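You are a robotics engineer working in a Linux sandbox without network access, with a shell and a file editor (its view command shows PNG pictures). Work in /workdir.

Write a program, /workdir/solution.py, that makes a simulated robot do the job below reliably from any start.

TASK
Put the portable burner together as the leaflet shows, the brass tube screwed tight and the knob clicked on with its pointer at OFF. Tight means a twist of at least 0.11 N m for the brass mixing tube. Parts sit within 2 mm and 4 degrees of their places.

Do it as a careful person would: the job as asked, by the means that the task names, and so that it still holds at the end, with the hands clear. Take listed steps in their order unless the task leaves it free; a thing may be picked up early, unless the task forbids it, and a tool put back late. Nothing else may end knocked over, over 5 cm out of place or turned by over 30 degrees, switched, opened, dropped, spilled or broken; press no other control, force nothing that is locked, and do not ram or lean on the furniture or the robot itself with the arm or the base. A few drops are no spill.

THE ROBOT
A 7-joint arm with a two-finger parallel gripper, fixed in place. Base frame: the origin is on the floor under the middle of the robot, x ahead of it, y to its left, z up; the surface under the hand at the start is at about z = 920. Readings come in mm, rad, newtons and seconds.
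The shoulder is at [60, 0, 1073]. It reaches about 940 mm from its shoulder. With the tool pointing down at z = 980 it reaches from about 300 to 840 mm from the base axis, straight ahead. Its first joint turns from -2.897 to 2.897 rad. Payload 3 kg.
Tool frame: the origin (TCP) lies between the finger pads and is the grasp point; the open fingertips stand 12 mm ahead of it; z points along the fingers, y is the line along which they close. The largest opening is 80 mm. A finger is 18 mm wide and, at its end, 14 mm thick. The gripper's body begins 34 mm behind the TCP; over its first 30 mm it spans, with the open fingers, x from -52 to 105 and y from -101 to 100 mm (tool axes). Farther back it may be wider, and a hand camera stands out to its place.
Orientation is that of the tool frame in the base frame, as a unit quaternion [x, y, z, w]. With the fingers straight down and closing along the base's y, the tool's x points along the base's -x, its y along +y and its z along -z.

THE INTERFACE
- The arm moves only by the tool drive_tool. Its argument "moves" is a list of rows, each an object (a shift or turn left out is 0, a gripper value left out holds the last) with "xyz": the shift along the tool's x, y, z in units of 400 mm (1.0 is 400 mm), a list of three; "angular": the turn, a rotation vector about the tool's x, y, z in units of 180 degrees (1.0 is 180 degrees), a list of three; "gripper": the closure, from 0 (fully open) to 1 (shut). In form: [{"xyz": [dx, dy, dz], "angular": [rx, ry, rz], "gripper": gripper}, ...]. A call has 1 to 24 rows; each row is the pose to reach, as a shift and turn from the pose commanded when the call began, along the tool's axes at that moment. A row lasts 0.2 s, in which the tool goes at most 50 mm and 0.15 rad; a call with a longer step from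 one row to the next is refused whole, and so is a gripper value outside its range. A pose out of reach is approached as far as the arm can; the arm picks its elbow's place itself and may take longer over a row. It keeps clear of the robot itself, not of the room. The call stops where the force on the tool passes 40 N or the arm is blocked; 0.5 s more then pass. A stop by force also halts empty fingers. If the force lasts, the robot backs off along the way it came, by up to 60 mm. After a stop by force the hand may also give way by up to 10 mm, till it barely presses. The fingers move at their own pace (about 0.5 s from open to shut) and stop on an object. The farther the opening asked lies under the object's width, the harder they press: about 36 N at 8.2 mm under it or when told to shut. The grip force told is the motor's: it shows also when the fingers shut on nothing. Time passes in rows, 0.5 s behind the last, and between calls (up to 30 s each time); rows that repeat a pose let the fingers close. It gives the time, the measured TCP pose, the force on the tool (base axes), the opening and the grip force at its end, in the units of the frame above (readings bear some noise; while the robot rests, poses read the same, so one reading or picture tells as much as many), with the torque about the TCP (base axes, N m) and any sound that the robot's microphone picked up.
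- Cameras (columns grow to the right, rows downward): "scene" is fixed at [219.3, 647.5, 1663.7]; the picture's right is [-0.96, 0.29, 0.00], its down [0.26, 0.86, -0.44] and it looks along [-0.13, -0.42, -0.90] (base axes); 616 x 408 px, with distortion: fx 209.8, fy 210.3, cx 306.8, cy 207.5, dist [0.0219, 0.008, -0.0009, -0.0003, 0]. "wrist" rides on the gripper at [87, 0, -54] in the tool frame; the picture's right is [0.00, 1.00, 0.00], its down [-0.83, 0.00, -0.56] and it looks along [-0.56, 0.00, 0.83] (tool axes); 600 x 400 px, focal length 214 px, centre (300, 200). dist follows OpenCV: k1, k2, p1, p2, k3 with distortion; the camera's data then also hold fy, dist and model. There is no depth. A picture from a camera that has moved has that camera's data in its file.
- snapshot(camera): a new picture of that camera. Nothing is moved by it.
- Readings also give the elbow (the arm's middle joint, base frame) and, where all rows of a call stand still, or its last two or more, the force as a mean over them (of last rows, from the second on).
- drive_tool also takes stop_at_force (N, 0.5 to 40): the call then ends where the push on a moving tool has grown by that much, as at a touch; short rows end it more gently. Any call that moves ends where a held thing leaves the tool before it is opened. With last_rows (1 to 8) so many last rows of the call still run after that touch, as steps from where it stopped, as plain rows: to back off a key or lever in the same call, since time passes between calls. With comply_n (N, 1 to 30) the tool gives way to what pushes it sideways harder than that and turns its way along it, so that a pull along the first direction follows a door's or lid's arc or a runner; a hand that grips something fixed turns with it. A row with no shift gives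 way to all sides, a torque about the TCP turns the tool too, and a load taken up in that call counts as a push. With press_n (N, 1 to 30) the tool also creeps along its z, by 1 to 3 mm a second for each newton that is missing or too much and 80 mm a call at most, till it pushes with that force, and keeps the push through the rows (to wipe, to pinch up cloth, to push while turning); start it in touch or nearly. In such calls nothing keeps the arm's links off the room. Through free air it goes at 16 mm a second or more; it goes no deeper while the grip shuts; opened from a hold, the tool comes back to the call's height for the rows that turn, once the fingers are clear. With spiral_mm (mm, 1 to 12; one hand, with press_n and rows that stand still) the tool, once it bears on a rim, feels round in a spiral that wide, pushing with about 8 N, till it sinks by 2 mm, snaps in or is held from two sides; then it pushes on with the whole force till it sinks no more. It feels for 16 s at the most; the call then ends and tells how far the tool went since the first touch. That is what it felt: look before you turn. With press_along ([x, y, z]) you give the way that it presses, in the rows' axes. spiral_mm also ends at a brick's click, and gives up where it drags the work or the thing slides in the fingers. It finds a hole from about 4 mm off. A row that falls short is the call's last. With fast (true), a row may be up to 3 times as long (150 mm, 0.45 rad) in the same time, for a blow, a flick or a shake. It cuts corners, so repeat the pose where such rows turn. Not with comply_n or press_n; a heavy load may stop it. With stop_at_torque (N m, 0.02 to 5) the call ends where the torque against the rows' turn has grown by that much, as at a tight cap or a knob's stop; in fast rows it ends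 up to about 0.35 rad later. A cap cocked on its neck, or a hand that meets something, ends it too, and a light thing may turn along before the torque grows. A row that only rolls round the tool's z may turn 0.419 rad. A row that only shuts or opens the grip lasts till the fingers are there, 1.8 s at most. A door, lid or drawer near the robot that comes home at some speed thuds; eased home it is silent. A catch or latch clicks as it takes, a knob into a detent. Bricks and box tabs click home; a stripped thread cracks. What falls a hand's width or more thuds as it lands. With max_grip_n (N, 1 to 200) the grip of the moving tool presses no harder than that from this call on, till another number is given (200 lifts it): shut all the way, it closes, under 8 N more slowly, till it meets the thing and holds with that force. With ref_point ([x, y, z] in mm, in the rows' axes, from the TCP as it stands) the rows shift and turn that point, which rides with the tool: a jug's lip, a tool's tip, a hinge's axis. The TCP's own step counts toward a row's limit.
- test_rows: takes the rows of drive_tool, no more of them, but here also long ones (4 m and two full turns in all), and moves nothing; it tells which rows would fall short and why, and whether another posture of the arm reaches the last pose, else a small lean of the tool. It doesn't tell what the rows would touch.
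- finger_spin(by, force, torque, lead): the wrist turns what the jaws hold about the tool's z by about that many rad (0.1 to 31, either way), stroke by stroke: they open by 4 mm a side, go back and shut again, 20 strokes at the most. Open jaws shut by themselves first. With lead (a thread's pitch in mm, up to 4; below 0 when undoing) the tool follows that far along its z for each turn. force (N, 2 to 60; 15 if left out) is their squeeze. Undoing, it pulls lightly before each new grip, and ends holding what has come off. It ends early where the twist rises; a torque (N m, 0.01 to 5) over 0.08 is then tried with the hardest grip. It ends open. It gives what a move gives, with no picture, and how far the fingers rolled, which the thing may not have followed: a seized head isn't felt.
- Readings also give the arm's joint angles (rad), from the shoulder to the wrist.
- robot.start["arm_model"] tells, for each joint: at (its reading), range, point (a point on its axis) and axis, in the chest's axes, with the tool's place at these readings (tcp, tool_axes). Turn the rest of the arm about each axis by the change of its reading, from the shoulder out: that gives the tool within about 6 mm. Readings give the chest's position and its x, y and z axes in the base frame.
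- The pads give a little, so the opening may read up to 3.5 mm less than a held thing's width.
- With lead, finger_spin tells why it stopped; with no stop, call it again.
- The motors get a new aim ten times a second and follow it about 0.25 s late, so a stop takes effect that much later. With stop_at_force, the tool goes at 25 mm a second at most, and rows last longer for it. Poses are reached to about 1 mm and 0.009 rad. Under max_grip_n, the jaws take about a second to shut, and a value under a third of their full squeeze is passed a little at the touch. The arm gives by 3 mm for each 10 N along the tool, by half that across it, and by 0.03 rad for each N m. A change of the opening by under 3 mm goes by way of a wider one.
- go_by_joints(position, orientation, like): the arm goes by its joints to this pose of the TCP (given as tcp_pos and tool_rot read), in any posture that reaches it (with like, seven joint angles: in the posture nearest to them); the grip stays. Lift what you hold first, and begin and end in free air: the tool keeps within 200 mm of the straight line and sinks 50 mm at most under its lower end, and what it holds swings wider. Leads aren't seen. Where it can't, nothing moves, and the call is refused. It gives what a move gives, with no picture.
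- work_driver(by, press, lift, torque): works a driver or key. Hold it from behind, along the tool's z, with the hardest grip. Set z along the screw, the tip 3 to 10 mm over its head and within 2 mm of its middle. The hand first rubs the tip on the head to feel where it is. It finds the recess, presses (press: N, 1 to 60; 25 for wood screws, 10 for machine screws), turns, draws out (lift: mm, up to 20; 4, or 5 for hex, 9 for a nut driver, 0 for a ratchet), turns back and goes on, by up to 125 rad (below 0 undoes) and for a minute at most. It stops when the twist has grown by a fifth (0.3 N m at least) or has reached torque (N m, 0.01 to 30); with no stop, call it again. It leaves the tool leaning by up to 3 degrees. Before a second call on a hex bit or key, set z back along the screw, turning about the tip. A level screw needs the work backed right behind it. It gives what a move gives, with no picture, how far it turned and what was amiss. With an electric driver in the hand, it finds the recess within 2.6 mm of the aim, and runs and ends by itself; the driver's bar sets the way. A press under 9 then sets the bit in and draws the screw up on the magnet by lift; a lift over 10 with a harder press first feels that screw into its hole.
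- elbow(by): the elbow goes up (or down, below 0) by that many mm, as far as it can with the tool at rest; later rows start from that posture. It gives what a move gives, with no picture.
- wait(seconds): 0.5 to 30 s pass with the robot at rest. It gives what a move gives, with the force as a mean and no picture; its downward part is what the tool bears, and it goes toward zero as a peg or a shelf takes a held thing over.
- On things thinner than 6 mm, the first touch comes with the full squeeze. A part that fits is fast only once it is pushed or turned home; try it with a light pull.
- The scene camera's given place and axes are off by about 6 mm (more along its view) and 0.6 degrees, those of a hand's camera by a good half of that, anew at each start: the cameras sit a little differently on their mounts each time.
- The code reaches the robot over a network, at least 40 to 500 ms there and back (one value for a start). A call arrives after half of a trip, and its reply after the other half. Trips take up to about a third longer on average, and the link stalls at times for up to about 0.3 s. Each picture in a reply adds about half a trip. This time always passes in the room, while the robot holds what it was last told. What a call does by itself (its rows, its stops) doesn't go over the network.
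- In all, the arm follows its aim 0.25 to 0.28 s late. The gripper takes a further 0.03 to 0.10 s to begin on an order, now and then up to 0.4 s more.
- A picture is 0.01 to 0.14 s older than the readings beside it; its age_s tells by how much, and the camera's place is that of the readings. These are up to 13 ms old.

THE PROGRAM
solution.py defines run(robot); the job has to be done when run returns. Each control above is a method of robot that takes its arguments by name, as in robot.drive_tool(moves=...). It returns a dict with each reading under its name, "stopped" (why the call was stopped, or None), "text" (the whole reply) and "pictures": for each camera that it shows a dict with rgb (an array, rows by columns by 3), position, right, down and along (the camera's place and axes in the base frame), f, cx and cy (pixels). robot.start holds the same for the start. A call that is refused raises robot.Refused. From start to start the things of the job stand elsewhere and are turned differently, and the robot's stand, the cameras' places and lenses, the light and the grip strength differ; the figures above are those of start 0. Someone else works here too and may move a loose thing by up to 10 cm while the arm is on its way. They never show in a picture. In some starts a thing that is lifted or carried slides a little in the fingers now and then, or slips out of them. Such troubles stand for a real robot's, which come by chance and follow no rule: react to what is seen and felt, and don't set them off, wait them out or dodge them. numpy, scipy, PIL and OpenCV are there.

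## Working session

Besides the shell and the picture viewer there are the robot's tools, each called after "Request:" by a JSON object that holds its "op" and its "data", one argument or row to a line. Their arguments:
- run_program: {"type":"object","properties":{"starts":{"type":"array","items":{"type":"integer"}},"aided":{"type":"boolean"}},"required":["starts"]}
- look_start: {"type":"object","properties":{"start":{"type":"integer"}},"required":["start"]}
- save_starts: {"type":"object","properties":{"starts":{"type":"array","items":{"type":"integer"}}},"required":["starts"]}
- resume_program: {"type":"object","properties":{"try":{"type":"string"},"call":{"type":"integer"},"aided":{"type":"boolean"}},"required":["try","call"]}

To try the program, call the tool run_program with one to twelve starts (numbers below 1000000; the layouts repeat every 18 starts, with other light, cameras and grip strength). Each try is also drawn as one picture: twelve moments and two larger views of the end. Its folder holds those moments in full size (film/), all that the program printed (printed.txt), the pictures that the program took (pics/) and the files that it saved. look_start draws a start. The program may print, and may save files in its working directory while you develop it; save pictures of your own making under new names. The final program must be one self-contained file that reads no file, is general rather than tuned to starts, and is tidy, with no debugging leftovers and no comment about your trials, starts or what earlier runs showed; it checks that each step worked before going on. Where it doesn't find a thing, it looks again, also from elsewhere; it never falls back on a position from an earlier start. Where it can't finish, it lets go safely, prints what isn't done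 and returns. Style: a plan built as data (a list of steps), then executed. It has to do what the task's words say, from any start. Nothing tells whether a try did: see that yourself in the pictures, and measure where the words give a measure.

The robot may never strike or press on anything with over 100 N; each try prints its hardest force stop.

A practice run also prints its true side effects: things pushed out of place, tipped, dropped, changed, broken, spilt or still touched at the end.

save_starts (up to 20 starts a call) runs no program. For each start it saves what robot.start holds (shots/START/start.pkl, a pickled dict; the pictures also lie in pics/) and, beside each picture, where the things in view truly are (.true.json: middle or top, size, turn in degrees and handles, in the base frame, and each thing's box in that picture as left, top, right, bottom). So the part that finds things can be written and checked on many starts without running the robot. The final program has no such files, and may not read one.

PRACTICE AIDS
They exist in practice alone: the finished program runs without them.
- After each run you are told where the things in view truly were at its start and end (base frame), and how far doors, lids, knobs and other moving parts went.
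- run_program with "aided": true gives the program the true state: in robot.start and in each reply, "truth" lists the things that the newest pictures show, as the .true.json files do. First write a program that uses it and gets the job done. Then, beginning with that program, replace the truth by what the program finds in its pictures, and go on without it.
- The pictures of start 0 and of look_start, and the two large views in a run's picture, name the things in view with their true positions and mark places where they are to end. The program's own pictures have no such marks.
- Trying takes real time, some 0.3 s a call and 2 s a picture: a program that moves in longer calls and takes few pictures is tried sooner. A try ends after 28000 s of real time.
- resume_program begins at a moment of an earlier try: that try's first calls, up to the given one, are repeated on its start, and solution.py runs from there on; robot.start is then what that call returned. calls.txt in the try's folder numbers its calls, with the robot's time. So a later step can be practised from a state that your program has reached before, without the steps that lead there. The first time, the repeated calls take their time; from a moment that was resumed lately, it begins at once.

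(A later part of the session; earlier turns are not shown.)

```bash
cd /workdir && ls -la . src dev && wc -l src/*.py && cat src/00_head.py src/1*.py
```

```text
.:
total 112
drwxr-xr-x 11 agent agent  4096 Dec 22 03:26 .
drwxr-xr-x 22 root  root   4096 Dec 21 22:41 ..
drwx------  3 agent agent  4096 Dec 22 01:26 .config
drwxr-xr-x  2 agent agent  4096 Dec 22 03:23 dev
drwxr-xr-x  2 agent agent  4096 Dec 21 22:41 pics
drwxr-xr-x 53 agent agent  4096 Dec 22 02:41 runs
drwxr-xr-x 20 agent agent  4096 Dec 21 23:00 shots
-rw-r--r--  1 agent agent 62990 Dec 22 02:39 solution.py
drwxr-xr-x  2 agent agent  4096 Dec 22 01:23 src
drwxr-xr-x  2 agent agent  4096 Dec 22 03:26 src_018
drwxr-xr-x  3 agent agent  4096 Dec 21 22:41 start0
-rw-r--r--  1 agent agent   597 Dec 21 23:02 tools_view.py
drwxr-xr-x  2 agent agent  4096 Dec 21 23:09 v

dev:
total 224
drwxr-xr-x  2 agent agent 4096 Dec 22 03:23 .
drwxr-xr-x 11 agent agent 4096 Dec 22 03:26 ..
-rw-r--r--  1 agent agent 2727 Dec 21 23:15 ba.py
-rw-r--r--  1 agent agent 2950 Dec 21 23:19 base.py
-rw-r--r--  1 agent agent 5954 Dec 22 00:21 cal.pkl
-rw-r--r--  1 agent agent 4131 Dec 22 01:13 dbg.py
-rw-r--r--  1 agent agent  629 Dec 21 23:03 e1.py
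-rw-r--r--  1 agent agent 2175 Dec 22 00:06 e10.py
-rw-r--r--  1 agent agent  732 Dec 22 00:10 e11.py
-rw-r--r--  1 agent agent  920 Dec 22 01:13 e12.py
-rw-r--r--  1 agent agent 1133 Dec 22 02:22 e13.py
-rw-r--r--  1 agent agent  721 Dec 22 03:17 e14.py
-rw-r--r--  1 agent agent  407 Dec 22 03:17 e15.py
-rw-r--r--  1 agent agent  893 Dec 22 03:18 e16.py
-rw-r--r--  1 agent agent 1334 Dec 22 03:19 e17.py
-rw-r--r--  1 agent agent  584 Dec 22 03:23 e18.py
-rw-r--r--  1 agent agent 1414 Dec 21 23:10 e2.py
-rw-r--r--  1 agent agent  817 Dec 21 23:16 e3.py
-rw-r--r--  1 agent agent 1605 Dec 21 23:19 e4.py
-rw-r--r--  1 agent agent 1557 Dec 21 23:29 e5.py
-rw-r--r--  1 agent agent  569 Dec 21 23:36 e6.py
-rw-r--r--  1 agent agent  518 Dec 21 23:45 e7.py
-rw-r--r--  1 agent agent 2896 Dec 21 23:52 e8.py
-rw-r--r--  1 agent agent  455 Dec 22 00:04 e9.py
-rwxr-xr-x  1 agent agent  354 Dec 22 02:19 l.sh
-rw-r--r--  1 agent agent 6386 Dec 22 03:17 lib.py
-rw-r--r--  1 agent agent 5424 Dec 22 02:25 log.py
-rwxr-xr-x  1 agent agent  409 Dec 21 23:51 m.sh
-rw-r--r--  1 agent agent 2100 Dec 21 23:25 meas.py
-rwxr-xr-x  1 agent agent  176 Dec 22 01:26 mk.sh
-rw-r--r--  1 agent agent 1047 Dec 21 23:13 mont.py
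-rw-r--r--  1 agent agent 1066 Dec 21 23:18 ortho.py
-rw-r--r--  1 agent agent 2934 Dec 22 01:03 scene18.pkl
-rw-r--r--  1 agent agent 2934 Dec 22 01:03 scene19.pkl
-rw-r--r--  1 agent agent 2934 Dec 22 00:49 scene20.pkl
-rw-r--r--  1 agent agent 2934 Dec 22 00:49 scene21.pkl
-rw-r--r--  1 agent agent 2934 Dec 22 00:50 scene22.pkl
-rw-r--r--  1 agent agent 2934 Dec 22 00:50 scene23.pkl
-rw-r--r--  1 agent agent 2934 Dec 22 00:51 scene24.pkl
-rw-r--r--  1 agent agent 2934 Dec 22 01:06 scene25.pkl
-rw-r--r--  1 agent agent 2934 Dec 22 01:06 scene26.pkl
-rw-r--r--  1 agent agent 2934 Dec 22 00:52 scene27.pkl
-rw-r--r--  1 agent agent 2934 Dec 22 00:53 scene28.pkl
-rw-r--r--  1 agent agent 2934 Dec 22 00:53 scene29.pkl
-rw-r--r--  1 agent agent 2934 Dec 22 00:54 scene30.pkl
-rw-r--r--  1 agent agent 2934 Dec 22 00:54 scene31.pkl
-rw-r--r--  1 agent agent 2934 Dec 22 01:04 scene32.pkl
-rw-r--r--  1 agent agent 2934 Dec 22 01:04 scene33.pkl
-rw-r--r--  1 agent agent 2934 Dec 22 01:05 scene34.pkl
-rw-r--r--  1 agent agent 2934 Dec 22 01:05 scene35.pkl
-rw-r--r--  1 agent agent 1270 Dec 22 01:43 t_find.py
-rw-r--r--  1 agent agent 1065 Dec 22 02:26 t_plan.py

src:
total 96
drwxr-xr-x  2 agent agent  4096 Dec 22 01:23 .
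drwxr-xr-x 11 agent agent  4096 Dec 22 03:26 ..
-rw-r--r--  1 agent agent  1762 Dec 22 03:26 00_head.py
-rw-r--r--  1 agent agent  1429 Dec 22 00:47 05_paint.py
-rw-r--r--  1 agent agent  5589 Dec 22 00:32 10_solids.py
-rw-r--r--  1 agent agent  7930 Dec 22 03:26 15_models.py
-rw-r--r--  1 agent agent  7745 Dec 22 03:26 20_vision.py
-rw-r--r--  1 agent agent  5290 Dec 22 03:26 22_search.py
-rw-r--r--  1 agent agent  1647 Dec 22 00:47 25_relief.py
-rw-r--r--  1 agent agent  5828 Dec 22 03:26 27_scene.py
-rw-r--r--  1 agent agent  5175 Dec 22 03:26 30_arm.py
-rw-r--r--  1 agent agent  3936 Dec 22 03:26 35_plan.py
-rw-r--r--  1 agent agent  2123 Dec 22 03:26 45_steps.py
-rw-r--r--  1 agent agent 20274 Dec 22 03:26 50_job.py
   80 src/00_head.py
   29 src/05_paint.py
  120 src/10_solids.py
  150 src/15_models.py
  162 src/20_vision.py
   95 src/22_search.py
   31 src/25_relief.py
  112 src/27_scene.py
  130 src/30_arm.py
   79 src/35_plan.py
   43 src/45_steps.py
  430 src/50_job.py
 1461 total
"""Puts the portable burner together as its leaflet shows.

Every part is found by fitting its outline to the hand camera's pictures, is
measured again in the fingers, set down by feel and checked in its place.
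Lengths are in mm, angles in degrees, poses are 4 x 4 matrices.
"""
from copy import copy
from dataclasses import dataclass

import cv2
import numpy as np
from scipy import ndimage
from scipy.spatial.transform import Rotation


class Setback(Exception):
    """Something went wrong that another attempt may put right."""


class Stuck(Exception):
    """The job can't be finished."""


# ---------------------------------------------------------------- poses

def pose(xyz=(0, 0, 0), turn=(0, 0, 0)):
    """A shift and a rotation vector in degrees, as a matrix."""
    T = np.eye(4)
    T[:3, :3] = Rotation.from_rotvec(np.radians(turn)).as_matrix()
    T[:3, 3] = xyz
    return T


def flat(x, y, z, yaw=0.0):
    return pose((x, y, z), (0, 0, yaw))


def inv(T):
    return np.linalg.inv(T)


def apply(T, points):
    return np.asarray(points, float) @ T[:3, :3].T + T[:3, 3]


def turn_of(T):
    return np.degrees(Rotation.from_matrix(T[:3, :3]).as_rotvec())


def yaw_of(T):
    return np.degrees(np.arctan2(T[1, 0], T[0, 0]))


def tilt_of(T):
    return np.degrees(np.arccos(np.clip(T[2, 2], -1, 1)))


def wrap(angle):
    return (angle + 180) % 360 - 180


def unit(v):
    v = np.asarray(v, float)
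    return v / np.maximum(np.linalg.norm(v, axis=-1, keepdims=True), 1e-9)


def heading(angle):
    a = np.radians(angle)
    return np.stack([np.cos(a), np.sin(a), 0 * a], -1)


def shifted(T, by):
    return pose(by) @ T


def apart(A, B):
    """The level distance between two poses."""
    return np.linalg.norm(A[:2, 3] - B[:2, 3])


# ---------------------------------------------------------------- shapes

class Spun:
    """A closed (radius, height) outline spun about z; a paint for each of its sides."""

    def __init__(self, outline, paint, at=np.eye(4)):
        self.a = np.array(outline, float)
        self.b = np.roll(self.a, -1, 0)
        self.paints = np.broadcast_to(paint, len(self.a))
        self.at = at

    def hit(self, eye, rays):
        """How far each ray goes till it meets the solid, and the paint there."""
        far = np.full((len(self.a), len(rays)), np.inf)
        for k, ((r0, z0), (r1, z1)) in enumerate(zip(self.a, self.b)):
            if z0 == z1:
                t = (z0 - eye[2]) / rays[:, 2]
                r = np.linalg.norm(eye[:2] + t[:, None] * rays[:, :2], axis=1)
                far[k] = np.where(((r - r0) * (r - r1) <= 0) & (t > 0), t, np.inf)
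            elif r0 or r1:
                slope = (r1 - r0) / (z1 - z0)
                r, dr = r0 + slope * (eye[2] - z0), slope * rays[:, 2]
                a = (rays[:, :2] ** 2).sum(1) - dr ** 2
                b = rays[:, :2] @ eye[:2] - r * dr
                root = np.sqrt(b * b - a * (eye[:2] @ eye[:2] - r * r))
                for t in ((-b - root) / a, (-b + root) / a):
                    z = eye[2] + t * rays[:, 2]
                    far[k] = np.where(((z - z0) * (z - z1) <= 0) & (t > 0) & (t < far[k]), t, far[k])
        return far.min(0), self.paints[far.argmin(0)]

    def edges(self, eye, spacing):
        """Points and directions along its rims and along its sides as the eye sees them."""
        points, along = [], []
        for (r0, z0), (r1, z1) in zip(self.a, self.b):
            if r0 > 0:
                angles = np.linspace(0, 360, int(np.clip(2 * np.pi * r0 / spacing, 16, 120)), endpoint=False)
                points.append(r0 * heading(angles) + (0, 0, z0))
                along.append(heading(angles + 90))
            if r0 == r1 and 0 < r0 < np.hypot(*eye[:2]) and z1 - z0 > 2:
                heights = np.arange(z0 + 1, z1 - 0.5, spacing)
                for side in (-1, 1):
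                    angle = np.arctan2(eye[1], eye[0]) + side * np.arccos(r0 / np.hypot(*eye[:2]))
                    points.append(r0 * heading(np.degrees(angle)) + np.outer(heights, (0, 0, 1)))
                    along.append(np.tile((0.0, 0, 1), (len(heights), 1)))
        return np.concatenate(points), np.concatenate(along)


class Plate:
    """A closed (x, z) outline, drawn out along y to the given thickness."""

    def __init__(self, outline, thick, paint, at=np.eye(4)):
        self.a = np.array(outline, float)
        self.b = np.roll(self.a, -1, 0)
        self.half, self.paint, self.at = thick / 2, paint, at

    def hit(self, eye, rays):
        far = np.full(len(rays), np.inf)
        t_face = (np.copysign(self.half, eye[1]) - eye[1]) / rays[:, 1]
        x, z = eye[0] + t_face * rays[:, 0], eye[2] + t_face * rays[:, 2]
        on_face = np.zeros(len(rays), bool)
        for (x0, z0), (x1, z1) in zip(self.a, self.b):
            on_face ^= ((z0 > z) != (z1 > z)) & (x < x0 + (z - z0) * (x1 - x0) / (z1 - z0))
            cross = rays[:, 0] * (z1 - z0) - rays[:, 2] * (x1 - x0)
            t = ((x0 - eye[0]) * (z1 - z0) - (z0 - eye[2]) * (x1 - x0)) / cross
            s = ((x0 - eye[0]) * rays[:, 2] - (z0 - eye[2]) * rays[:, 0]) / cross
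            met = (s >= 0) & (s <= 1) & (t > 0) & (t < far) & (abs(eye[1] + t * rays[:, 1]) <= self.half)
            far = np.where(met, t, far)
        far = np.where(on_face & (t_face > 0) & (t_face < far), t_face, far)
        return far, np.full(len(rays), self.paint)

    def edges(self, eye, spacing):
        lines = []
        for (x0, z0), (x1, z1) in zip(self.a, self.b):
            h = self.half
            lines += [((x0, y, z0), (x1, y, z1)) for y in (-h, h)] + [((x0, -h, z0), (x0, h, z0))]
        points, along = [np.zeros((0, 3))], [np.zeros((0, 3))]
        for start, end in np.array(lines):
            length = np.linalg.norm(end - start)
            if length > 2.5:
                n = int(np.clip(length / spacing, 1, 30))
                share = 0.5 + (np.arange(n) + 0.5 - n / 2) / n * (length - 2) / length
                points.append(start + np.outer(share, end - start))
                along.append(np.tile(unit(end - start), (n, 1)))
        return np.concatenate(points), np.concatenate(along)


def block(x0, x1, thick, z0, z1, paint, at=np.eye(4)):
    return Plate([(x0, z0), (x1, z0), (x1, z1), (x0, z1)], thick, paint, at)


def disc(radius, z0, z1, paint, at=np.eye(4)):
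    return Spun([(0, z0), (radius, z0), (radius, z1), (0, z1)], paint, at)


def moved(shape, T):
    solids = [copy(solid) for solid in shape]
    for solid in solids:
        solid.at = T @ solid.at
    return solids


def rim_points(shape, spacing):
    """Points along all edges of a shape."""
    return np.concatenate([apply(solid.at, solid.edges(np.zeros(3), spacing)[0]) for solid in shape])


def cast(eye, rays, bodies):
    """For each ray: the distance to the first thing met, its paint and its index in bodies."""
    far = np.full(len(rays), np.inf)
    paint, owner = np.full(len(rays), COUNTER), np.full(len(rays), -1)
    with np.errstate(all="ignore"):
        for k, (shape, T) in enumerate(bodies):
            for solid in shape:
                back = inv(T @ solid.at)
                t, p = solid.hit(apply(back, eye), rays @ back[:3, :3].T)
                nearer = t < far
                far[nearer], paint[nearer], owner[nearer] = t[nearer], p[nearer], k
    return far, paint, owner


# ---------------------------------------------------------------- the hand

CAMERA_ON_TOOL = pose((86.45, 0, -53.8), (0, -34.2, 0)) @ pose(turn=(0, 0, 90))
POINT_DOWN = pose(turn=(0, 180, 0))
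SHOULDER = np.array([60.0, 0, 1073])
FINGERTIP = 12.0


def gripper_shape(gap):
    """What the hand hides in its own camera's pictures, with a little to spare."""
    finger = [(-1, 13), (15.5, 13), (17, -6), (28, -22), (28, -36), (12, -36), (10, -20), (-1, -7)]
    finger = np.add(finger, (gap / 2, 0))
    return [Plate(finger, 22, HIDDEN, flat(0, 0, 0, side)) for side in (90, -90)] + [
        block(-30, 24, 220, -100, -31, HIDDEN)]


def box_points(xs, ys, zs, spacing=6):
    """A lattice of points on the faces of a box."""
    axes = [np.linspace(low, high, int((high - low) / spacing) + 2) for low, high in (xs, ys, zs)]
    points = np.stack(np.meshgrid(*axes), -1).reshape(-1, 3)
    return points[((points == points.min(0)) | (points == points.max(0))).any(1)]


def finger_points(gap):
    one = np.concatenate([box_points((-9, 9), (gap / 2, gap / 2 + thick), zs)
                          for thick, zs in ((14, (-6, 12)), (20, (-14, -6)), (26, (-34, -14)))])
    return np.concatenate([one, one * (1, -1, 1)])


HAND_POINTS = np.concatenate([
    box_points((-18, 18), (-101, 101), (-52, -34), 8),    # body
    box_points((-22, 22), (-101, 101), (-75, -52), 12),
    box_points((-31, 31), (-101, 101), (-105, -75), 20),
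    box_points((-52, -22), (-16, 16), (-80, -44), 8),     # box on its back
    box_points((22, 75), (-8, 8), (-90, -62), 8),         # camera's arm
    box_points((69, 109), (-14, 14), (-75, -48), 8),      # camera
    box_points((80, 100), (-14, 14), (-48, -38), 8),
    rim_points([disc(46, -270, -100, HIDDEN)], 12)])      # wrist


def leaning(lean):
    """The tool's pose with the fingertips at the origin and the hand leaning towards x."""
    return pose(turn=(0, lean, 0)) @ POINT_DOWN @ pose((0, 0, -FINGERTIP))


def from_above(spot, yaws=(0, 180)):
    """Poses of the tool with the fingertips reaching down to a spot."""
    return [flat(*spot, yaw) @ pose((0, 0, 9 * abs(heading(lean)[1]))) @ leaning(lean)
            for lean in sorted(range(-30, 31, 5), key=abs) for yaw in yaws]


def from_a_face(spot):
    """Poses of the tool across a plate that lies flat, with the fingertips just short of its lower face."""
    return [flat(*spot, face) @ pose((9 * abs(heading(lean)[0]) - 1.6, 0, -6.4 * heading(2 * lean)[1]))
            @ leaning(lean) @ flat(0, 0, 0, roll)
            for lean in (90, 70, 110, 50, 45, 40) for face in (90, 270) for roll in (0, 180)]


@dataclass
class Hold:
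    """A way to hold a part."""
    grips: list            # the poses that the tool may have in the part's frame
    width: float           # between the pads
    opening: float         # of the fingers as they come down
    release: float         # by how much they open to let go
    shows: bool = False    # whether the camera sees enough of the held part to measure it

    def suits(self, gap):
        return abs(gap - self.width) < min(2.5, 0.7 * self.width)


# ---------------------------------------------------------------- the things

TABLE_Z = 920.0
CASE_Z = TABLE_Z + 58
SLOT_ANGLES = (315, 225, 45, 135)
ALL_ROUND = tuple(range(0, 360, 5))
LYING = pose(turn=(-90, 0, 0))


@dataclass(eq=False)
class Kind:
    """A kind of thing: its shape and, if only some of that is to be searched for, that pattern."""
    name: str
    shape: list
    pattern: list = None


@dataclass(eq=False)
class Part(Kind):
    """A kind of thing that gets picked up. Its frame lies in its foot."""
    holds: list = None
    turns: tuple = ALL_ROUND    # about its z, that leave the part the same
    lies: tuple = ((0, 0), (25, 0))    # how it may come to lie: its turns about x, then about y

    @property
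    def stances(self):
        """Its pose in each of these ways, resting with its middle over the origin."""
        turns = [pose(turn=(0, pitch, 0)) @ pose(turn=(roll, 0, 0)) for roll, pitch in self.lies]
        rims = [apply(turn, rim_points(self.shape, 5)) for turn in turns]
        return [pose(-np.append((rim.min(0) + rim.max(0))[:2] / 2, rim[:, 2].min())) @ turn for turn, rim in zip(turns, rims)]


# The case's frame lies in the foot of the jet, with y pointing from the valve stem to the jet.
SLOTS = [block(84.8, 119.3, 16.6, 0.4, 13.3, IRON, flat(0, 0, 0, angle)) for angle in SLOT_ANGLES]
JET = [Spun([(31, 0), (39, 0), (39, 12), (31, 12)], STEEL), disc(3.4, 0, 13, BRASS)]
HOUSING = [block(-118, 118, 258, TABLE_Z - CASE_Z, 0, STEEL, flat(0, -19, 0))]
OFF_MARK = (0, -90.3, 1)
CASE = Kind("case", SLOTS + JET + HOUSING + [
    Plate([(0, -96.1), (4.5, -87.4), (-4.5, -87.4)], 0.2, RED, flat(0, 0, 0.9) @ LYING),
    Plate(8.6 * heading(np.arange(30, 390, 60))[:, :2], 3.6, BRASS, flat(0, 0, 2.3) @ LYING)], SLOTS + HOUSING)

REST_SLOTS = [flat(78 * sx, 27 * sy, 12, 90 - 90 * sx) for sx in (-1, 1) for sy in (-1, 1)]
REST_BOARD = [block(-100, 100, 89, 0, 12, WOOD)]
REST = Kind("finger rest", REST_BOARD + [block(-21, 21, 23, 0, 13, WOOD, T) for T in REST_SLOTS], REST_BOARD)

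LEAFLET = Kind("leaflet", [Plate([(0, 0), (0, 3), (127, 266), (188, 0)], 420, WHITE, flat(0, 0, 0, 90))])
WALL = Kind("wall", [block(0, 400, 3000, 0, 900, BLUE)],
            [block(0, 40, 400, 0, 0.5, BLUE), block(12, 80, 440, 0, 1, HIDDEN)])
HOB = Kind("hob", [block(-600, 300, 185, 0, 58, HIDDEN, flat(0, 107, 0)),
                   block(-600, 300, 400, 0, 230, HIDDEN, flat(0, 400, 0))],
           [block(-200, 200, 40, 0, 4, IRON, flat(0, 20, 0)), block(-220, 220, 80, 0, 5, HIDDEN, flat(0, 52, 0))])

TUBE = Part("brass mixing tube", [Spun([(4, 0), (11, 0), (11, 26.5), (9.5, 28), (4, 28)], [BRASS] * 4 + [BORE])],
            holds=[Hold(from_above((0, 0, 12), (0,)), 21.4, 38, 10)])
DRIP_RING = Part("drip ring", [Spun([(41.8, 0), (75.8, 0), (75.8, 15.8), (72.5, 15.8), (72.5, 3), (44, 3), (44, 7.3),
                                     (41.8, 7.3)], IRON)],
                 holds=[Hold(from_above((0, 73.8, 5.8)), 2, 16, 7, shows=True)])
LARGE_CROWN = Part("large burner crown", [Spun([(28.3, 0), (30.5, 0), (30.5, 6), (48, 6), (48, 24), (43.5, 24), (43.5, 13),
                                                (33.2, 13), (33.2, 24), (28.3, 24)],
                                               [SHADE] * 4 + [RIM] + [SHADE] * 3 + [RIM, SHADE])],
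                   holds=[Hold(from_above((0, 37.6, 14)), 20.4, 36, 3.4, shows=True)])
CAP_RING = Part("cap ring", [Spun([(28.7, 6.5), (36, 6.5), (36, 0), (41, 0), (41, 6.5), (48.9, 6.5), (48.9, 12.3),
                                   (47, 14), (28.7, 14)], IRON)],
                holds=[Hold(from_above((0, 38.2, 7)), 21.2, 36, 3.4, shows=True)])
SMALL_CROWN = Part("small burner crown", [disc(17, 0, 28, BRASS)],
                   holds=[Hold(from_above((0, 0, 19), (0,)), 33.6, 48, 8)])
SMALL_CAP = Part("small burner cap", [Spun([(0, 0), (11, 0), (11, 7), (18.9, 7), (18.9, 13.4), (17.4, 15), (0, 15)], IRON)],
                 holds=[Hold(from_above((0, 0, 6), (0,)), 36.7, 51, 8)])
WOK_FINGER = Part("wok support finger", [Plate([(-12.8, 0), (12.8, 0), (12.8, 82.5), (11.3, 83.8), (2.4, 83.8), (-57, 64.4),
                                                (-57, 58.3), (-10.5, 58.3), (-7.6, 55.3), (-12.8, 13)], 7.7, IRON)],
                  holds=[Hold(from_above((-2, 0, 58)), 8, 22, 12),
                         Hold(from_a_face((-22.1, 0, 61)), 69.8, 80, 10, shows=True),
                         Hold(from_a_face((1.3, 0, 35)), 23, 38, 12, shows=True)],
                  turns=(0,), lies=((0, 0), (90, 0), (-90, 0), (55, 0), (-55, 0), (125, 0), (-125, 0)))
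KNOB_BODY = [Spun([(0, 0), (17.8, 0), (17.8, 20.2), (16.3, 21.7), (0, 21.7)], IRON)]
KNOB = Part("gas knob", KNOB_BODY + [block(0.2, 16.1, 4.8, 21.6, 22, WHITE)], KNOB_BODY,
            holds=[Hold(from_above((0, 0, 11), ALL_ROUND), 35, 49, 9)], turns=(0,))
```

```bash
cd /workdir && cat src/2*.py
```

```text
# ---------------------------------------------------------------- fitting outlines to pictures

def given_pose(picture):
    """Where the robot holds a picture's camera to have been."""
    left, _, right = np.linalg.svd(np.stack([picture[k] for k in ("right", "down", "along")], 1))
    T = pose(picture["position"])
    T[:3, :3] = left @ right
    return T


class View:
    """One picture of the hand's camera, with the tool's pose and opening."""

    def __init__(self, picture, mount, tool, gap):
        self.rgb = np.asarray(picture["rgb"], np.float32)
        self.given = given_pose(picture)
        self.camera = self.given @ mount
        self.focal = picture["f"]
        self.centre = np.array([picture["cx"], picture["cy"]]) - 0.5
        self.tool = tool
        self.own = [(gripper_shape(gap), self.tool)]

    @property
    def eye(self):
        return self.camera[:3, 3]

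    def pixels(self, points, camera=None):
        q = apply(inv(self.camera if camera is None else camera), points)
        return q[..., :2] / np.maximum(q[..., 2:], 1.0) * self.focal + self.centre

    def rays(self, pixels):
        return unit(np.c_[(pixels - self.centre) / self.focal, np.ones(len(pixels))]) @ self.camera[:3, :3].T

    def slopes(self, blur):
        """The colours' change along columns and rows, as a share of the brightness there."""
        soft = cv2.GaussianBlur(self.rgb, (0, 0), blur)
        return np.stack(np.gradient(soft, axis=(1, 0)), 2) / (20 + soft.mean(2))[..., None, None]

    def within(self, pixels, margin=3):
        return ((pixels > margin) & (pixels < np.array(self.rgb.shape[1::-1]) - 1 - margin)).all(-1)

    def colours(self, pixels, image=None):
        image = self.rgb if image is None else image
        at = np.clip(pixels, -9, 9999).reshape(-1, 2).astype(np.float32)
        count = len(at)
        at = np.resize(at, (count // 1024 + 1, 1024, 2))
        found = cv2.remap(image, at, None, cv2.INTER_LINEAR, borderMode=cv2.BORDER_REPLICATE)
        return found.reshape(-1, *image.shape[2:])[:count].reshape(pixels.shape[:-1] + image.shape[2:])


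class Outline:
    """Those edges of a body that show in a view as a change of paint."""

    def __init__(self, view, shape, T, others=(), spacing=2.0, whole=False, ground=COUNTER):
        self.view = view
        points, along = [], []
        for solid in shape:
            p, a = solid.edges(apply(inv(T @ solid.at), view.eye), spacing)
            points.append(apply(solid.at, p))
            along.append(a @ solid.at[:3, :3].T)
        points, along = np.concatenate(points), np.concatenate(along)
        sight = apply(T, points) - view.eye
        depth = np.linalg.norm(sight, axis=1)
        across = unit(np.cross(sight, along @ T[:3, :3].T)) * (depth / view.focal)[:, None]
        bodies = [(shape, T)] + ([] if whole else list(others) + view.own)
        clear = 1.0 if whole else 2.2
        rays = unit(np.concatenate([sight + k * across for k in (0.15, -0.15, clear, -clear)]))
        far, paint, owner = (a.reshape(4, -1) for a in cast(view.eye, rays, bodies))
        paint = np.where(owner < 0, ground, paint)
        first = far[:2].argmin(0), np.arange(len(points))
        mix = CONTRAST[paint[0], paint[1]]
        keep = (owner[first] == 0) & (abs(far[first] - depth) < 4) & mix.any(1)
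        keep &= (paint[0] == paint[2]) & (paint[1] == paint[3]) & (whole | view.within(view.pixels(sight + view.eye), 5))
        self.points, self.along, self.mix = points[keep], along[keep], mix[keep]
        self.across = across[keep] @ T[:3, :3]

    def normals(self, T, camera=None):
        """The way across each edge in the picture, towards the side that its mix makes higher."""
        at, along, side = (self.view.pixels(apply(T, self.points + step), camera)
                           for step in (0, 0.1 * self.along, self.across))
        normal = unit(along - at)[:, ::-1] * (1, -1)
        return normal * np.sign(((side - at) * normal).sum(1))[:, None]

    def search(self, T, reach, camera=None):
        """Looks across each edge for its step in colour, up to reach pixels away."""
        at = self.view.pixels(apply(T, self.points), camera)
        self.normal = self.normals(T, camera)
        along = self.normal[:, ::-1] * (1, -1)
        steps = np.arange(-reach - 2, reach + 2.1, 0.5)
        line = at[:, None] + steps[:, None] * self.normal[:, None]
        colour = sum(self.view.colours(line + k * along[:, None]) for k in (-1, 0, 1)) / 3
        rise = 2 * ndimage.gaussian_filter1d((colour * self.mix[:, None]).sum(2), 1.2, order=1, mode="nearest")
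        peak = (rise >= np.roll(rise, 1, 1)) & (rise >= np.roll(rise, -1, 1)) & (abs(steps) <= reach)
        best = np.clip((peak * rise * np.exp(-0.5 * (steps / reach) ** 2)).argmax(1), 1, len(steps) - 2)
        rows = np.arange(len(at))
        before, top, after = (rise[rows, best + k] for k in (-1, 0, 1))
        self.strength = np.where(peak[rows, best], top, 0) / (20 + colour[rows, best].mean(1))
        offset = steps[best] + 0.25 * np.clip((before - after) / np.minimum(before - 2 * top + after, -1e-6), -2, 2)
        self.found = at + offset[:, None] * self.normal
        self.weight = np.clip((self.strength - 0.015) / 0.08, 0, 1)

    def misses(self, T, camera=None):
        return ((self.view.pixels(apply(T, self.points), camera) - self.found) * self.normal).sum(1)


@dataclass
class Fit:
    pose: np.ndarray
    share: float      # of the edge points, the share that lies on a step in colour
    count: int        # how many edge points showed
    mount: np.ndarray

    @property
    def evidence(self):
        """How many more edge points are in place than are not."""
        return self.count * (2 * self.share - 1)


def fit(views, shape, T, slack, others=(), reaches=(8, 4, 2, 2), frame=None, mount_slack=None):
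    """Fits a body's pose to the views.

    slack is how far each of its three shifts and turns may be off (0: it is known), along the base's axes
    or those of frame. With mount_slack, the camera's seat on the hand is fitted as well.
    """
    frame = pose(T[:3, 3]) if frame is None else frame
    slack = np.concatenate([slack, np.zeros(6) if mount_slack is None else mount_slack])
    free = slack > 0

    def unpack(x):
        full = np.zeros(12)
        full[free] = x * slack[free]
        return frame @ pose(full[:3], full[3:6]) @ inv(frame) @ T, pose(full[6:9], full[9:])

    def misses(x):
        body, mount = unpack(x)
        return np.concatenate([o.misses(body, o.view.camera @ mount) for o in outlines])

    x, outlines = np.zeros(free.sum()), []
    for k, reach in enumerate(reaches):
        body, mount = unpack(x)
        if k % 2 == 0:
            outlines = [o for o in (Outline(v, shape, body, others) for v in views) if len(o.points)]
            if not outlines:
                return Fit(T, 0.0, 0, np.eye(4))
        for o in outlines:
            o.search(body, reach, o.view.camera @ mount)
        weight = np.concatenate([o.weight for o in outlines])
        for scale in (reach / 2, reach / 3, reach / 4, reach / 5):
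            r = misses(x)
            J = np.stack([misses(x + 0.01 * e) - r for e in np.eye(len(x))], 1) / 0.01
            w = weight / (1 + (r / scale) ** 2) ** 2
            x = x - np.linalg.solve(J.T @ (J * w[:, None]) + np.eye(len(x)), J.T @ (w * r) + x)
    body, mount = unpack(x)
    good = (abs(misses(x)) < 0.9) & (weight > 0.15)
    return Fit(body, good.mean(), len(good), mount)


def best_fit(views, shape, starts, slack, others, **options):
    """The best of the fits from several starting poses."""
    return max((fit(views, shape, T, slack, others, **options) for T in starts), key=lambda found: found.evidence)


# ---------------------------------------------------------------- searching pictures

def depth_map(view, bodies, cell=3):
    """How far the camera sees at each pixel before one of the bodies or the hand is in the way."""
    height, width = view.rgb.shape[:2]
    pixels = np.stack(np.meshgrid(np.arange(1, width, cell), np.arange(1, height, cell)), -1)
    far = cast(view.eye, view.rays(pixels.reshape(-1, 2)), list(bodies) + view.own)[0].reshape(pixels.shape[:2])
    return cv2.resize(np.minimum(far, 1e4), (width, height), interpolation=cv2.INTER_NEAREST)


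def scan(views, shape, others, spots, step, yaws, ground=COUNTER):
    """Tries a standing body at all spots and yaws; gives each spot's best score (1 at most) and yaw."""
    depths = [depth_map(view, others) for view in views]
    blurs = [max(1, 0.4 * step * view.focal / (view.eye[2] - spots[0, 2])) for view in views]
    slopes = [view.slopes(blur) for view, blur in zip(views, blurs)]
    tiles = np.unique(np.round(spots[:, :2] / (30 * step)), axis=0, return_inverse=True)[1].ravel()
    agree, seen = np.zeros((2, len(yaws), len(spots)))
    for t in range(tiles.max() + 1):
        members = np.flatnonzero(tiles == t)
        middle = spots[members].mean(0)
        for k, yaw in enumerate(yaws):
            T = flat(*middle, yaw)
            for view, slope, depth, blur in zip(views, slopes, depths, blurs):
                outline = Outline(view, shape, T, spacing=step, whole=True, ground=ground)
                points = apply(T, outline.points) + (spots[members] - middle)[:, None]
                pixels = view.pixels(points)
                column, row = np.moveaxis(np.clip(pixels + 0.5, 0, np.array(depth.shape[::-1]) - 1).astype(int), -1, 0)
                shows = view.within(pixels) & (np.linalg.norm(points - view.eye, axis=-1) < depth[row, column] + 5)
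                rise = np.einsum("spdc,pc->spd", slope[row, column], outline.mix)
                match = (rise * outline.normals(T)).sum(-1) / (np.linalg.norm(rise, axis=-1) + 0.02 / blur)
                agree[k, members] += (match * shows).sum(1) / max(len(outline.points), 1)
                seen[k, members] += shows.sum(1) / max(len(outline.points), 1)
    score = agree / (seen + 0.25)
    return score.max(0), np.asarray(yaws)[score.argmax(0)]


def peaks(spots, score, yaw, count, gap):
    """The best-scoring poses that lie at least gap apart."""
    score, found = score.copy(), []
    while len(found) < count and score.max() > 0:
        k = score.argmax()
        found.append((score[k], flat(*spots[k], yaw[k])))
        score[np.linalg.norm(spots - spots[k], axis=1) < gap] = 0
    return found


def grid(frame, xs, ys, step, z):
    x, y = np.meshgrid(np.arange(xs[0], xs[1] + 1, step), np.arange(ys[0], ys[1] + 1, step))
    spots = apply(frame, np.stack([x.ravel(), y.ravel(), 0 * x.ravel()], 1))
    spots[:, 2] = z
    return spots


def likeness(views, shape, T, others):
    """How well the colours within and around a body's outline suit its paints, from 0 to 1."""
    tally = {}
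    for view in views:
        corners = view.pixels(apply(T, rim_points(shape, 20)))
        low, high = np.maximum(corners.min(0) - 12, 0), np.minimum(corners.max(0) + 12, view.rgb.shape[1::-1])
        pixels = np.stack(np.meshgrid(np.arange(low[0], high[0]), np.arange(low[1], high[1])), -1)
        if not pixels.size:
            continue
        bodies = [(shape, T)] + list(others) + view.own
        _, paint, owner = (a.reshape(pixels.shape[:2]) for a in cast(view.eye, view.rays(pixels.reshape(-1, 2)), bodies))
        away = ndimage.distance_transform_edt(owner != 0)
        around = (owner < 0) & (away > 4) & (away < 12)
        if not (owner == 0).any() or around.sum() < 20:
            continue
        colour = np.log(view.colours(pixels) + 4)
        ratio = colour - np.median(colour[around], 0)
        light, warm = ratio.mean(2), ratio[..., 0] - ratio[..., 2]
        judged = (owner == 0) | (owner < 0) & (away > 1.5) & (away <= 4)
        for kind, (dark, bright, cold, hot) in TINTS.items():
            suits = (light > dark) & (light < bright) & (warm > cold) & (warm < hot)
            tally.setdefault(kind, []).extend(suits[judged & (paint == kind)])
    return min([np.mean(suits) for suits in tally.values() if len(suits) > 5], default=0.0)


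def turn_to_mark(views, T):
    """Of the four ways that the case may stand on its slots, the one with the red mark at OFF; None if it is hidden."""
    poses = [T @ flat(0, 0, 0, turn) for turn in (0, 90, 180, 270)]
    patch = np.add(OFF_MARK, box_points((-8, 8), (-8, 8), (0, 0), 2))
    red = np.array([[np.log(view.colours(view.pixels(apply(T, patch))) + 20) @ (1, -1, 0) for view in views] for T in poses])
    red = (red.max(2) - np.median(red, 2)).max(1)
    return poses[red.argmax()] if red.max() > 0.15 + np.median(red) else None


def turn_to_pointer(views, T):
    """Turns a knob's pose so that its x lies along the white bar on its top."""
    angles = np.arange(0, 360, 3)
    points = apply(T, np.arange(4, 15, 2)[:, None, None] * heading(angles) + (0, 0, 22))
    light = sum(view.colours(view.pixels(points)).mean((0, 2)) for view in views)
    return T @ flat(0, 0, 0, angles[ndimage.gaussian_filter1d(light, 3, mode="wrap").argmax()])


# ---------------------------------------------------------------- room to move

class Relief:
    """The heights of the bodies as seen from above, grown by each of several margins."""
    CELL = 2
    CORNER, SIZE = np.array([-400, -1000]), np.array([760, 1000])
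    MARGINS = np.array([0, 2, 4, 6, 8, 12, 16, 20])

    def __init__(self, bodies):
        heights = np.zeros(self.SIZE, np.float32)
        for shape, T in bodies:
            rim = apply(T, rim_points(shape, 5))
            (x0, y0), (x1, y1) = self.cells(rim.min(0) - 20), self.cells(rim.max(0) + 20)
            places = np.moveaxis(np.mgrid[x0:x1, y0:y1], 0, -1) * self.CELL + self.CORNER
            eye = np.array([0, 0, 1e6])
            rays = unit(np.c_[places.reshape(-1, 2), np.full(places.size // 2, TABLE_Z)] - eye)
            top = eye[2] + rays[:, 2] * cast(eye, rays, [(shape, T)])[0]
            heights[x0:x1, y0:y1] = np.maximum(heights[x0:x1, y0:y1], top.reshape(places.shape[:2]))
        sizes = 2 * self.MARGINS[1:] // self.CELL + 1
        self.heights = np.stack([cv2.dilate(heights, cv2.getStructuringElement(cv2.MORPH_ELLIPSE, (size, size))) + margin
                                 for size, margin in zip(sizes, self.MARGINS[1:])], -1)

    def cells(self, points):
        return np.clip(np.round((points[..., :2] - self.CORNER) / self.CELL), 0, self.SIZE - 1).astype(int)

    def room(self, points):
        """For each point, the widest margin that it keeps from the bodies and from the space under them."""
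        cells = self.cells(points)
        return self.MARGINS[(points[..., 2:] > self.heights[cells[..., 0], cells[..., 1]]).sum(-1)]


# ---------------------------------------------------------------- what is known of the scene

SURE = 0.47       # the least score at which a thing counts as found
FEW = 12          # edge points; with no more than these, a fit tells nothing
MISFITS = [np.eye(4), pose((0, 0, 4)), pose(turn=(0, -5, 0))]


class Thing:
    """A thing and where it was last seen: in the base frame, or on what carries it."""

    def __init__(self, kind, place=None, on=None):
        self.kind, self.place, self.on = kind, place, on
        self.leads = []    # if it has gone from there, the places where it may be

    @property
    def known(self):
        return self.place is not None and not self.leads and (not isinstance(self.on, Thing) or self.on.known)

    @property
    def pose(self):
        return self.place if self.on is None else self.on.pose @ self.place

    def put(self, T, on=None):
        self.place, self.on, self.leads = T if on is None else inv(on.pose) @ T, on, []

    def lose(self, leads=None):
        self.put(self.pose)
        self.leads = leads or [self.pose]


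class Scene:
    def __init__(self):
        kinds = [CASE, REST, WALL, HOB, LEAFLET, DRIP_RING, LARGE_CROWN, CAP_RING, SMALL_CROWN, TUBE, KNOB, SMALL_CAP]
        self.things = [Thing(kind) for kind in kinds]
        self.case, self.rest = self.things[:2]
        self.things += [Thing(WOK_FINGER, slot, self.rest) for slot in REST_SLOTS]

    def of(self, kind):
        return [thing for thing in self.things if thing.kind is kind]

    def bodies(self, *but):
        return [(thing.kind.shape, thing.pose) for thing in self.things if thing.known and thing not in but]

    def riders(self, thing):
        return [other for other in self.things if other.on is thing]

    def pattern(self, thing):
        """What to look for: the thing's plainest features and all that it carries."""
        return (thing.kind.pattern or thing.kind.shape) + [
            solid for rider in self.riders(thing) for solid in moved(rider.kind.shape, rider.place)]

    def judge(self, thing, views, T, slack=3):
        """Fits a thing near the pose T, keeping it on what it rests on."""
        kind, riders = thing.kind, self.riders(thing)
        others = self.bodies(thing, *riders)
        if kind is CASE:
            others += [(rider.kind.shape, T @ rider.place) for rider in riders]
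            return fit(views, kind.shape, T, [slack, slack, 0, 0, 0, slack / 2], others)
        if not isinstance(kind, Part):
            return fit(views, self.pattern(thing), T, [slack, slack, 0, 0, 0, slack / 2], others)
        if kind is WOK_FINGER:
            return fit(views, kind.shape, T, [2, 2, 0.3, 1, 1, 2], others)
        found = fit(views, self.pattern(thing), T, [slack, slack, 0, 0, 0, 0], others, (5, 3, 2, 2))
        if kind is KNOB:
            return fit(views, kind.shape, turn_to_pointer(views, found.pose), [1, 1, 0, 0, 0, 5], others, (3, 2, 2))
        return found

    def search(self, thing, views, frame, xs, ys, step=3, yaws=(0,), least=SURE):
        """Looks for a thing that stands on the counter, within a rectangle of the frame; tells whether it was found."""
        others = self.bodies(thing, *self.riders(thing))
        spots = grid(frame, xs, ys, step, CASE_Z if thing is self.case else TABLE_Z)
        small = isinstance(thing.kind, Part)
        if small:
            spots = spots[Relief(others).room(spots) >= 8]
        if not len(spots):
            return False
        score, yaw = scan(views, self.pattern(thing), others, spots, step, yaw_of(frame) + np.asarray(yaws))
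        best = 0
        for match, T in peaks(spots, score, yaw, 5 if small else 1, 15):
            found = self.judge(thing, views, T, step)
            sure = 0.6 * found.share + 0.4 * likeness(views, thing.kind.shape, found.pose, others) if small else found.share
            if found.count > FEW and match > (SURE if small else 0.3) and sure > least and match * sure > best:
                best = match * sure
                thing.put(found.pose)
        return best > 0

    def search_fallen(self, thing, views, place):
        """Looks near a place for a part that may lie askew or on other things; gives the best fit."""
        kind, others = thing.kind, self.bodies(thing)
        spots = grid(flat(*place[:3, 3]), (-132, 132), (-132, 132), 6, TABLE_Z)
        on_case = Relief([(HOUSING, self.case.pose)]).room(spots) == 0
        floors = [(COUNTER, spots[~on_case]), (STEEL, spots[on_case] + (0, 0, CASE_Z - TABLE_Z))]
        starts = []
        for stance in kind.stances:
            for ground, floor in floors:
                if len(floor):
                    levels = np.concatenate([floor + (0, 0, height) for height in (0, 9, 18, 27)])
                    score, yaw = scan(views, moved(kind.shape, stance), others, levels, 6, range(0, 360, 15), ground)
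                    starts += [(match, T @ stance) for match, T in peaks(levels, score, yaw, 4, 12)]
        twins = [twin.pose for twin in self.of(kind) if twin.known]
        starts = [T for _, T in sorted(starts, key=lambda start: -start[0]) if all(apart(T, twin) > 12 for twin in twins)]
        return best_fit(views, kind.shape, starts[:12], [8, 8, 8, 12, 12, 12], others, reaches=(8, 6, 4, 3, 2, 2))

    def inspect(self, thing, views):
        """Fits a part that should be in its seat; gives the fit and whether that lies well within the bounds."""
        found = best_fit(views, thing.kind.shape, [thing.pose @ off for off in MISFITS], [2, 2, 0.5, 1.5, 1.5, 3],
                         self.bodies(thing), reaches=(5, 3, 2, 2))
        off = inv(thing.pose) @ found.pose
        turned = len(thing.kind.turns) == 1 and abs(yaw_of(off)) > 3.5
        return found, np.hypot(*off[:2, 3]) < 1.7 and off[2, 3] < 2 and tilt_of(off) < 3 and not turned
```

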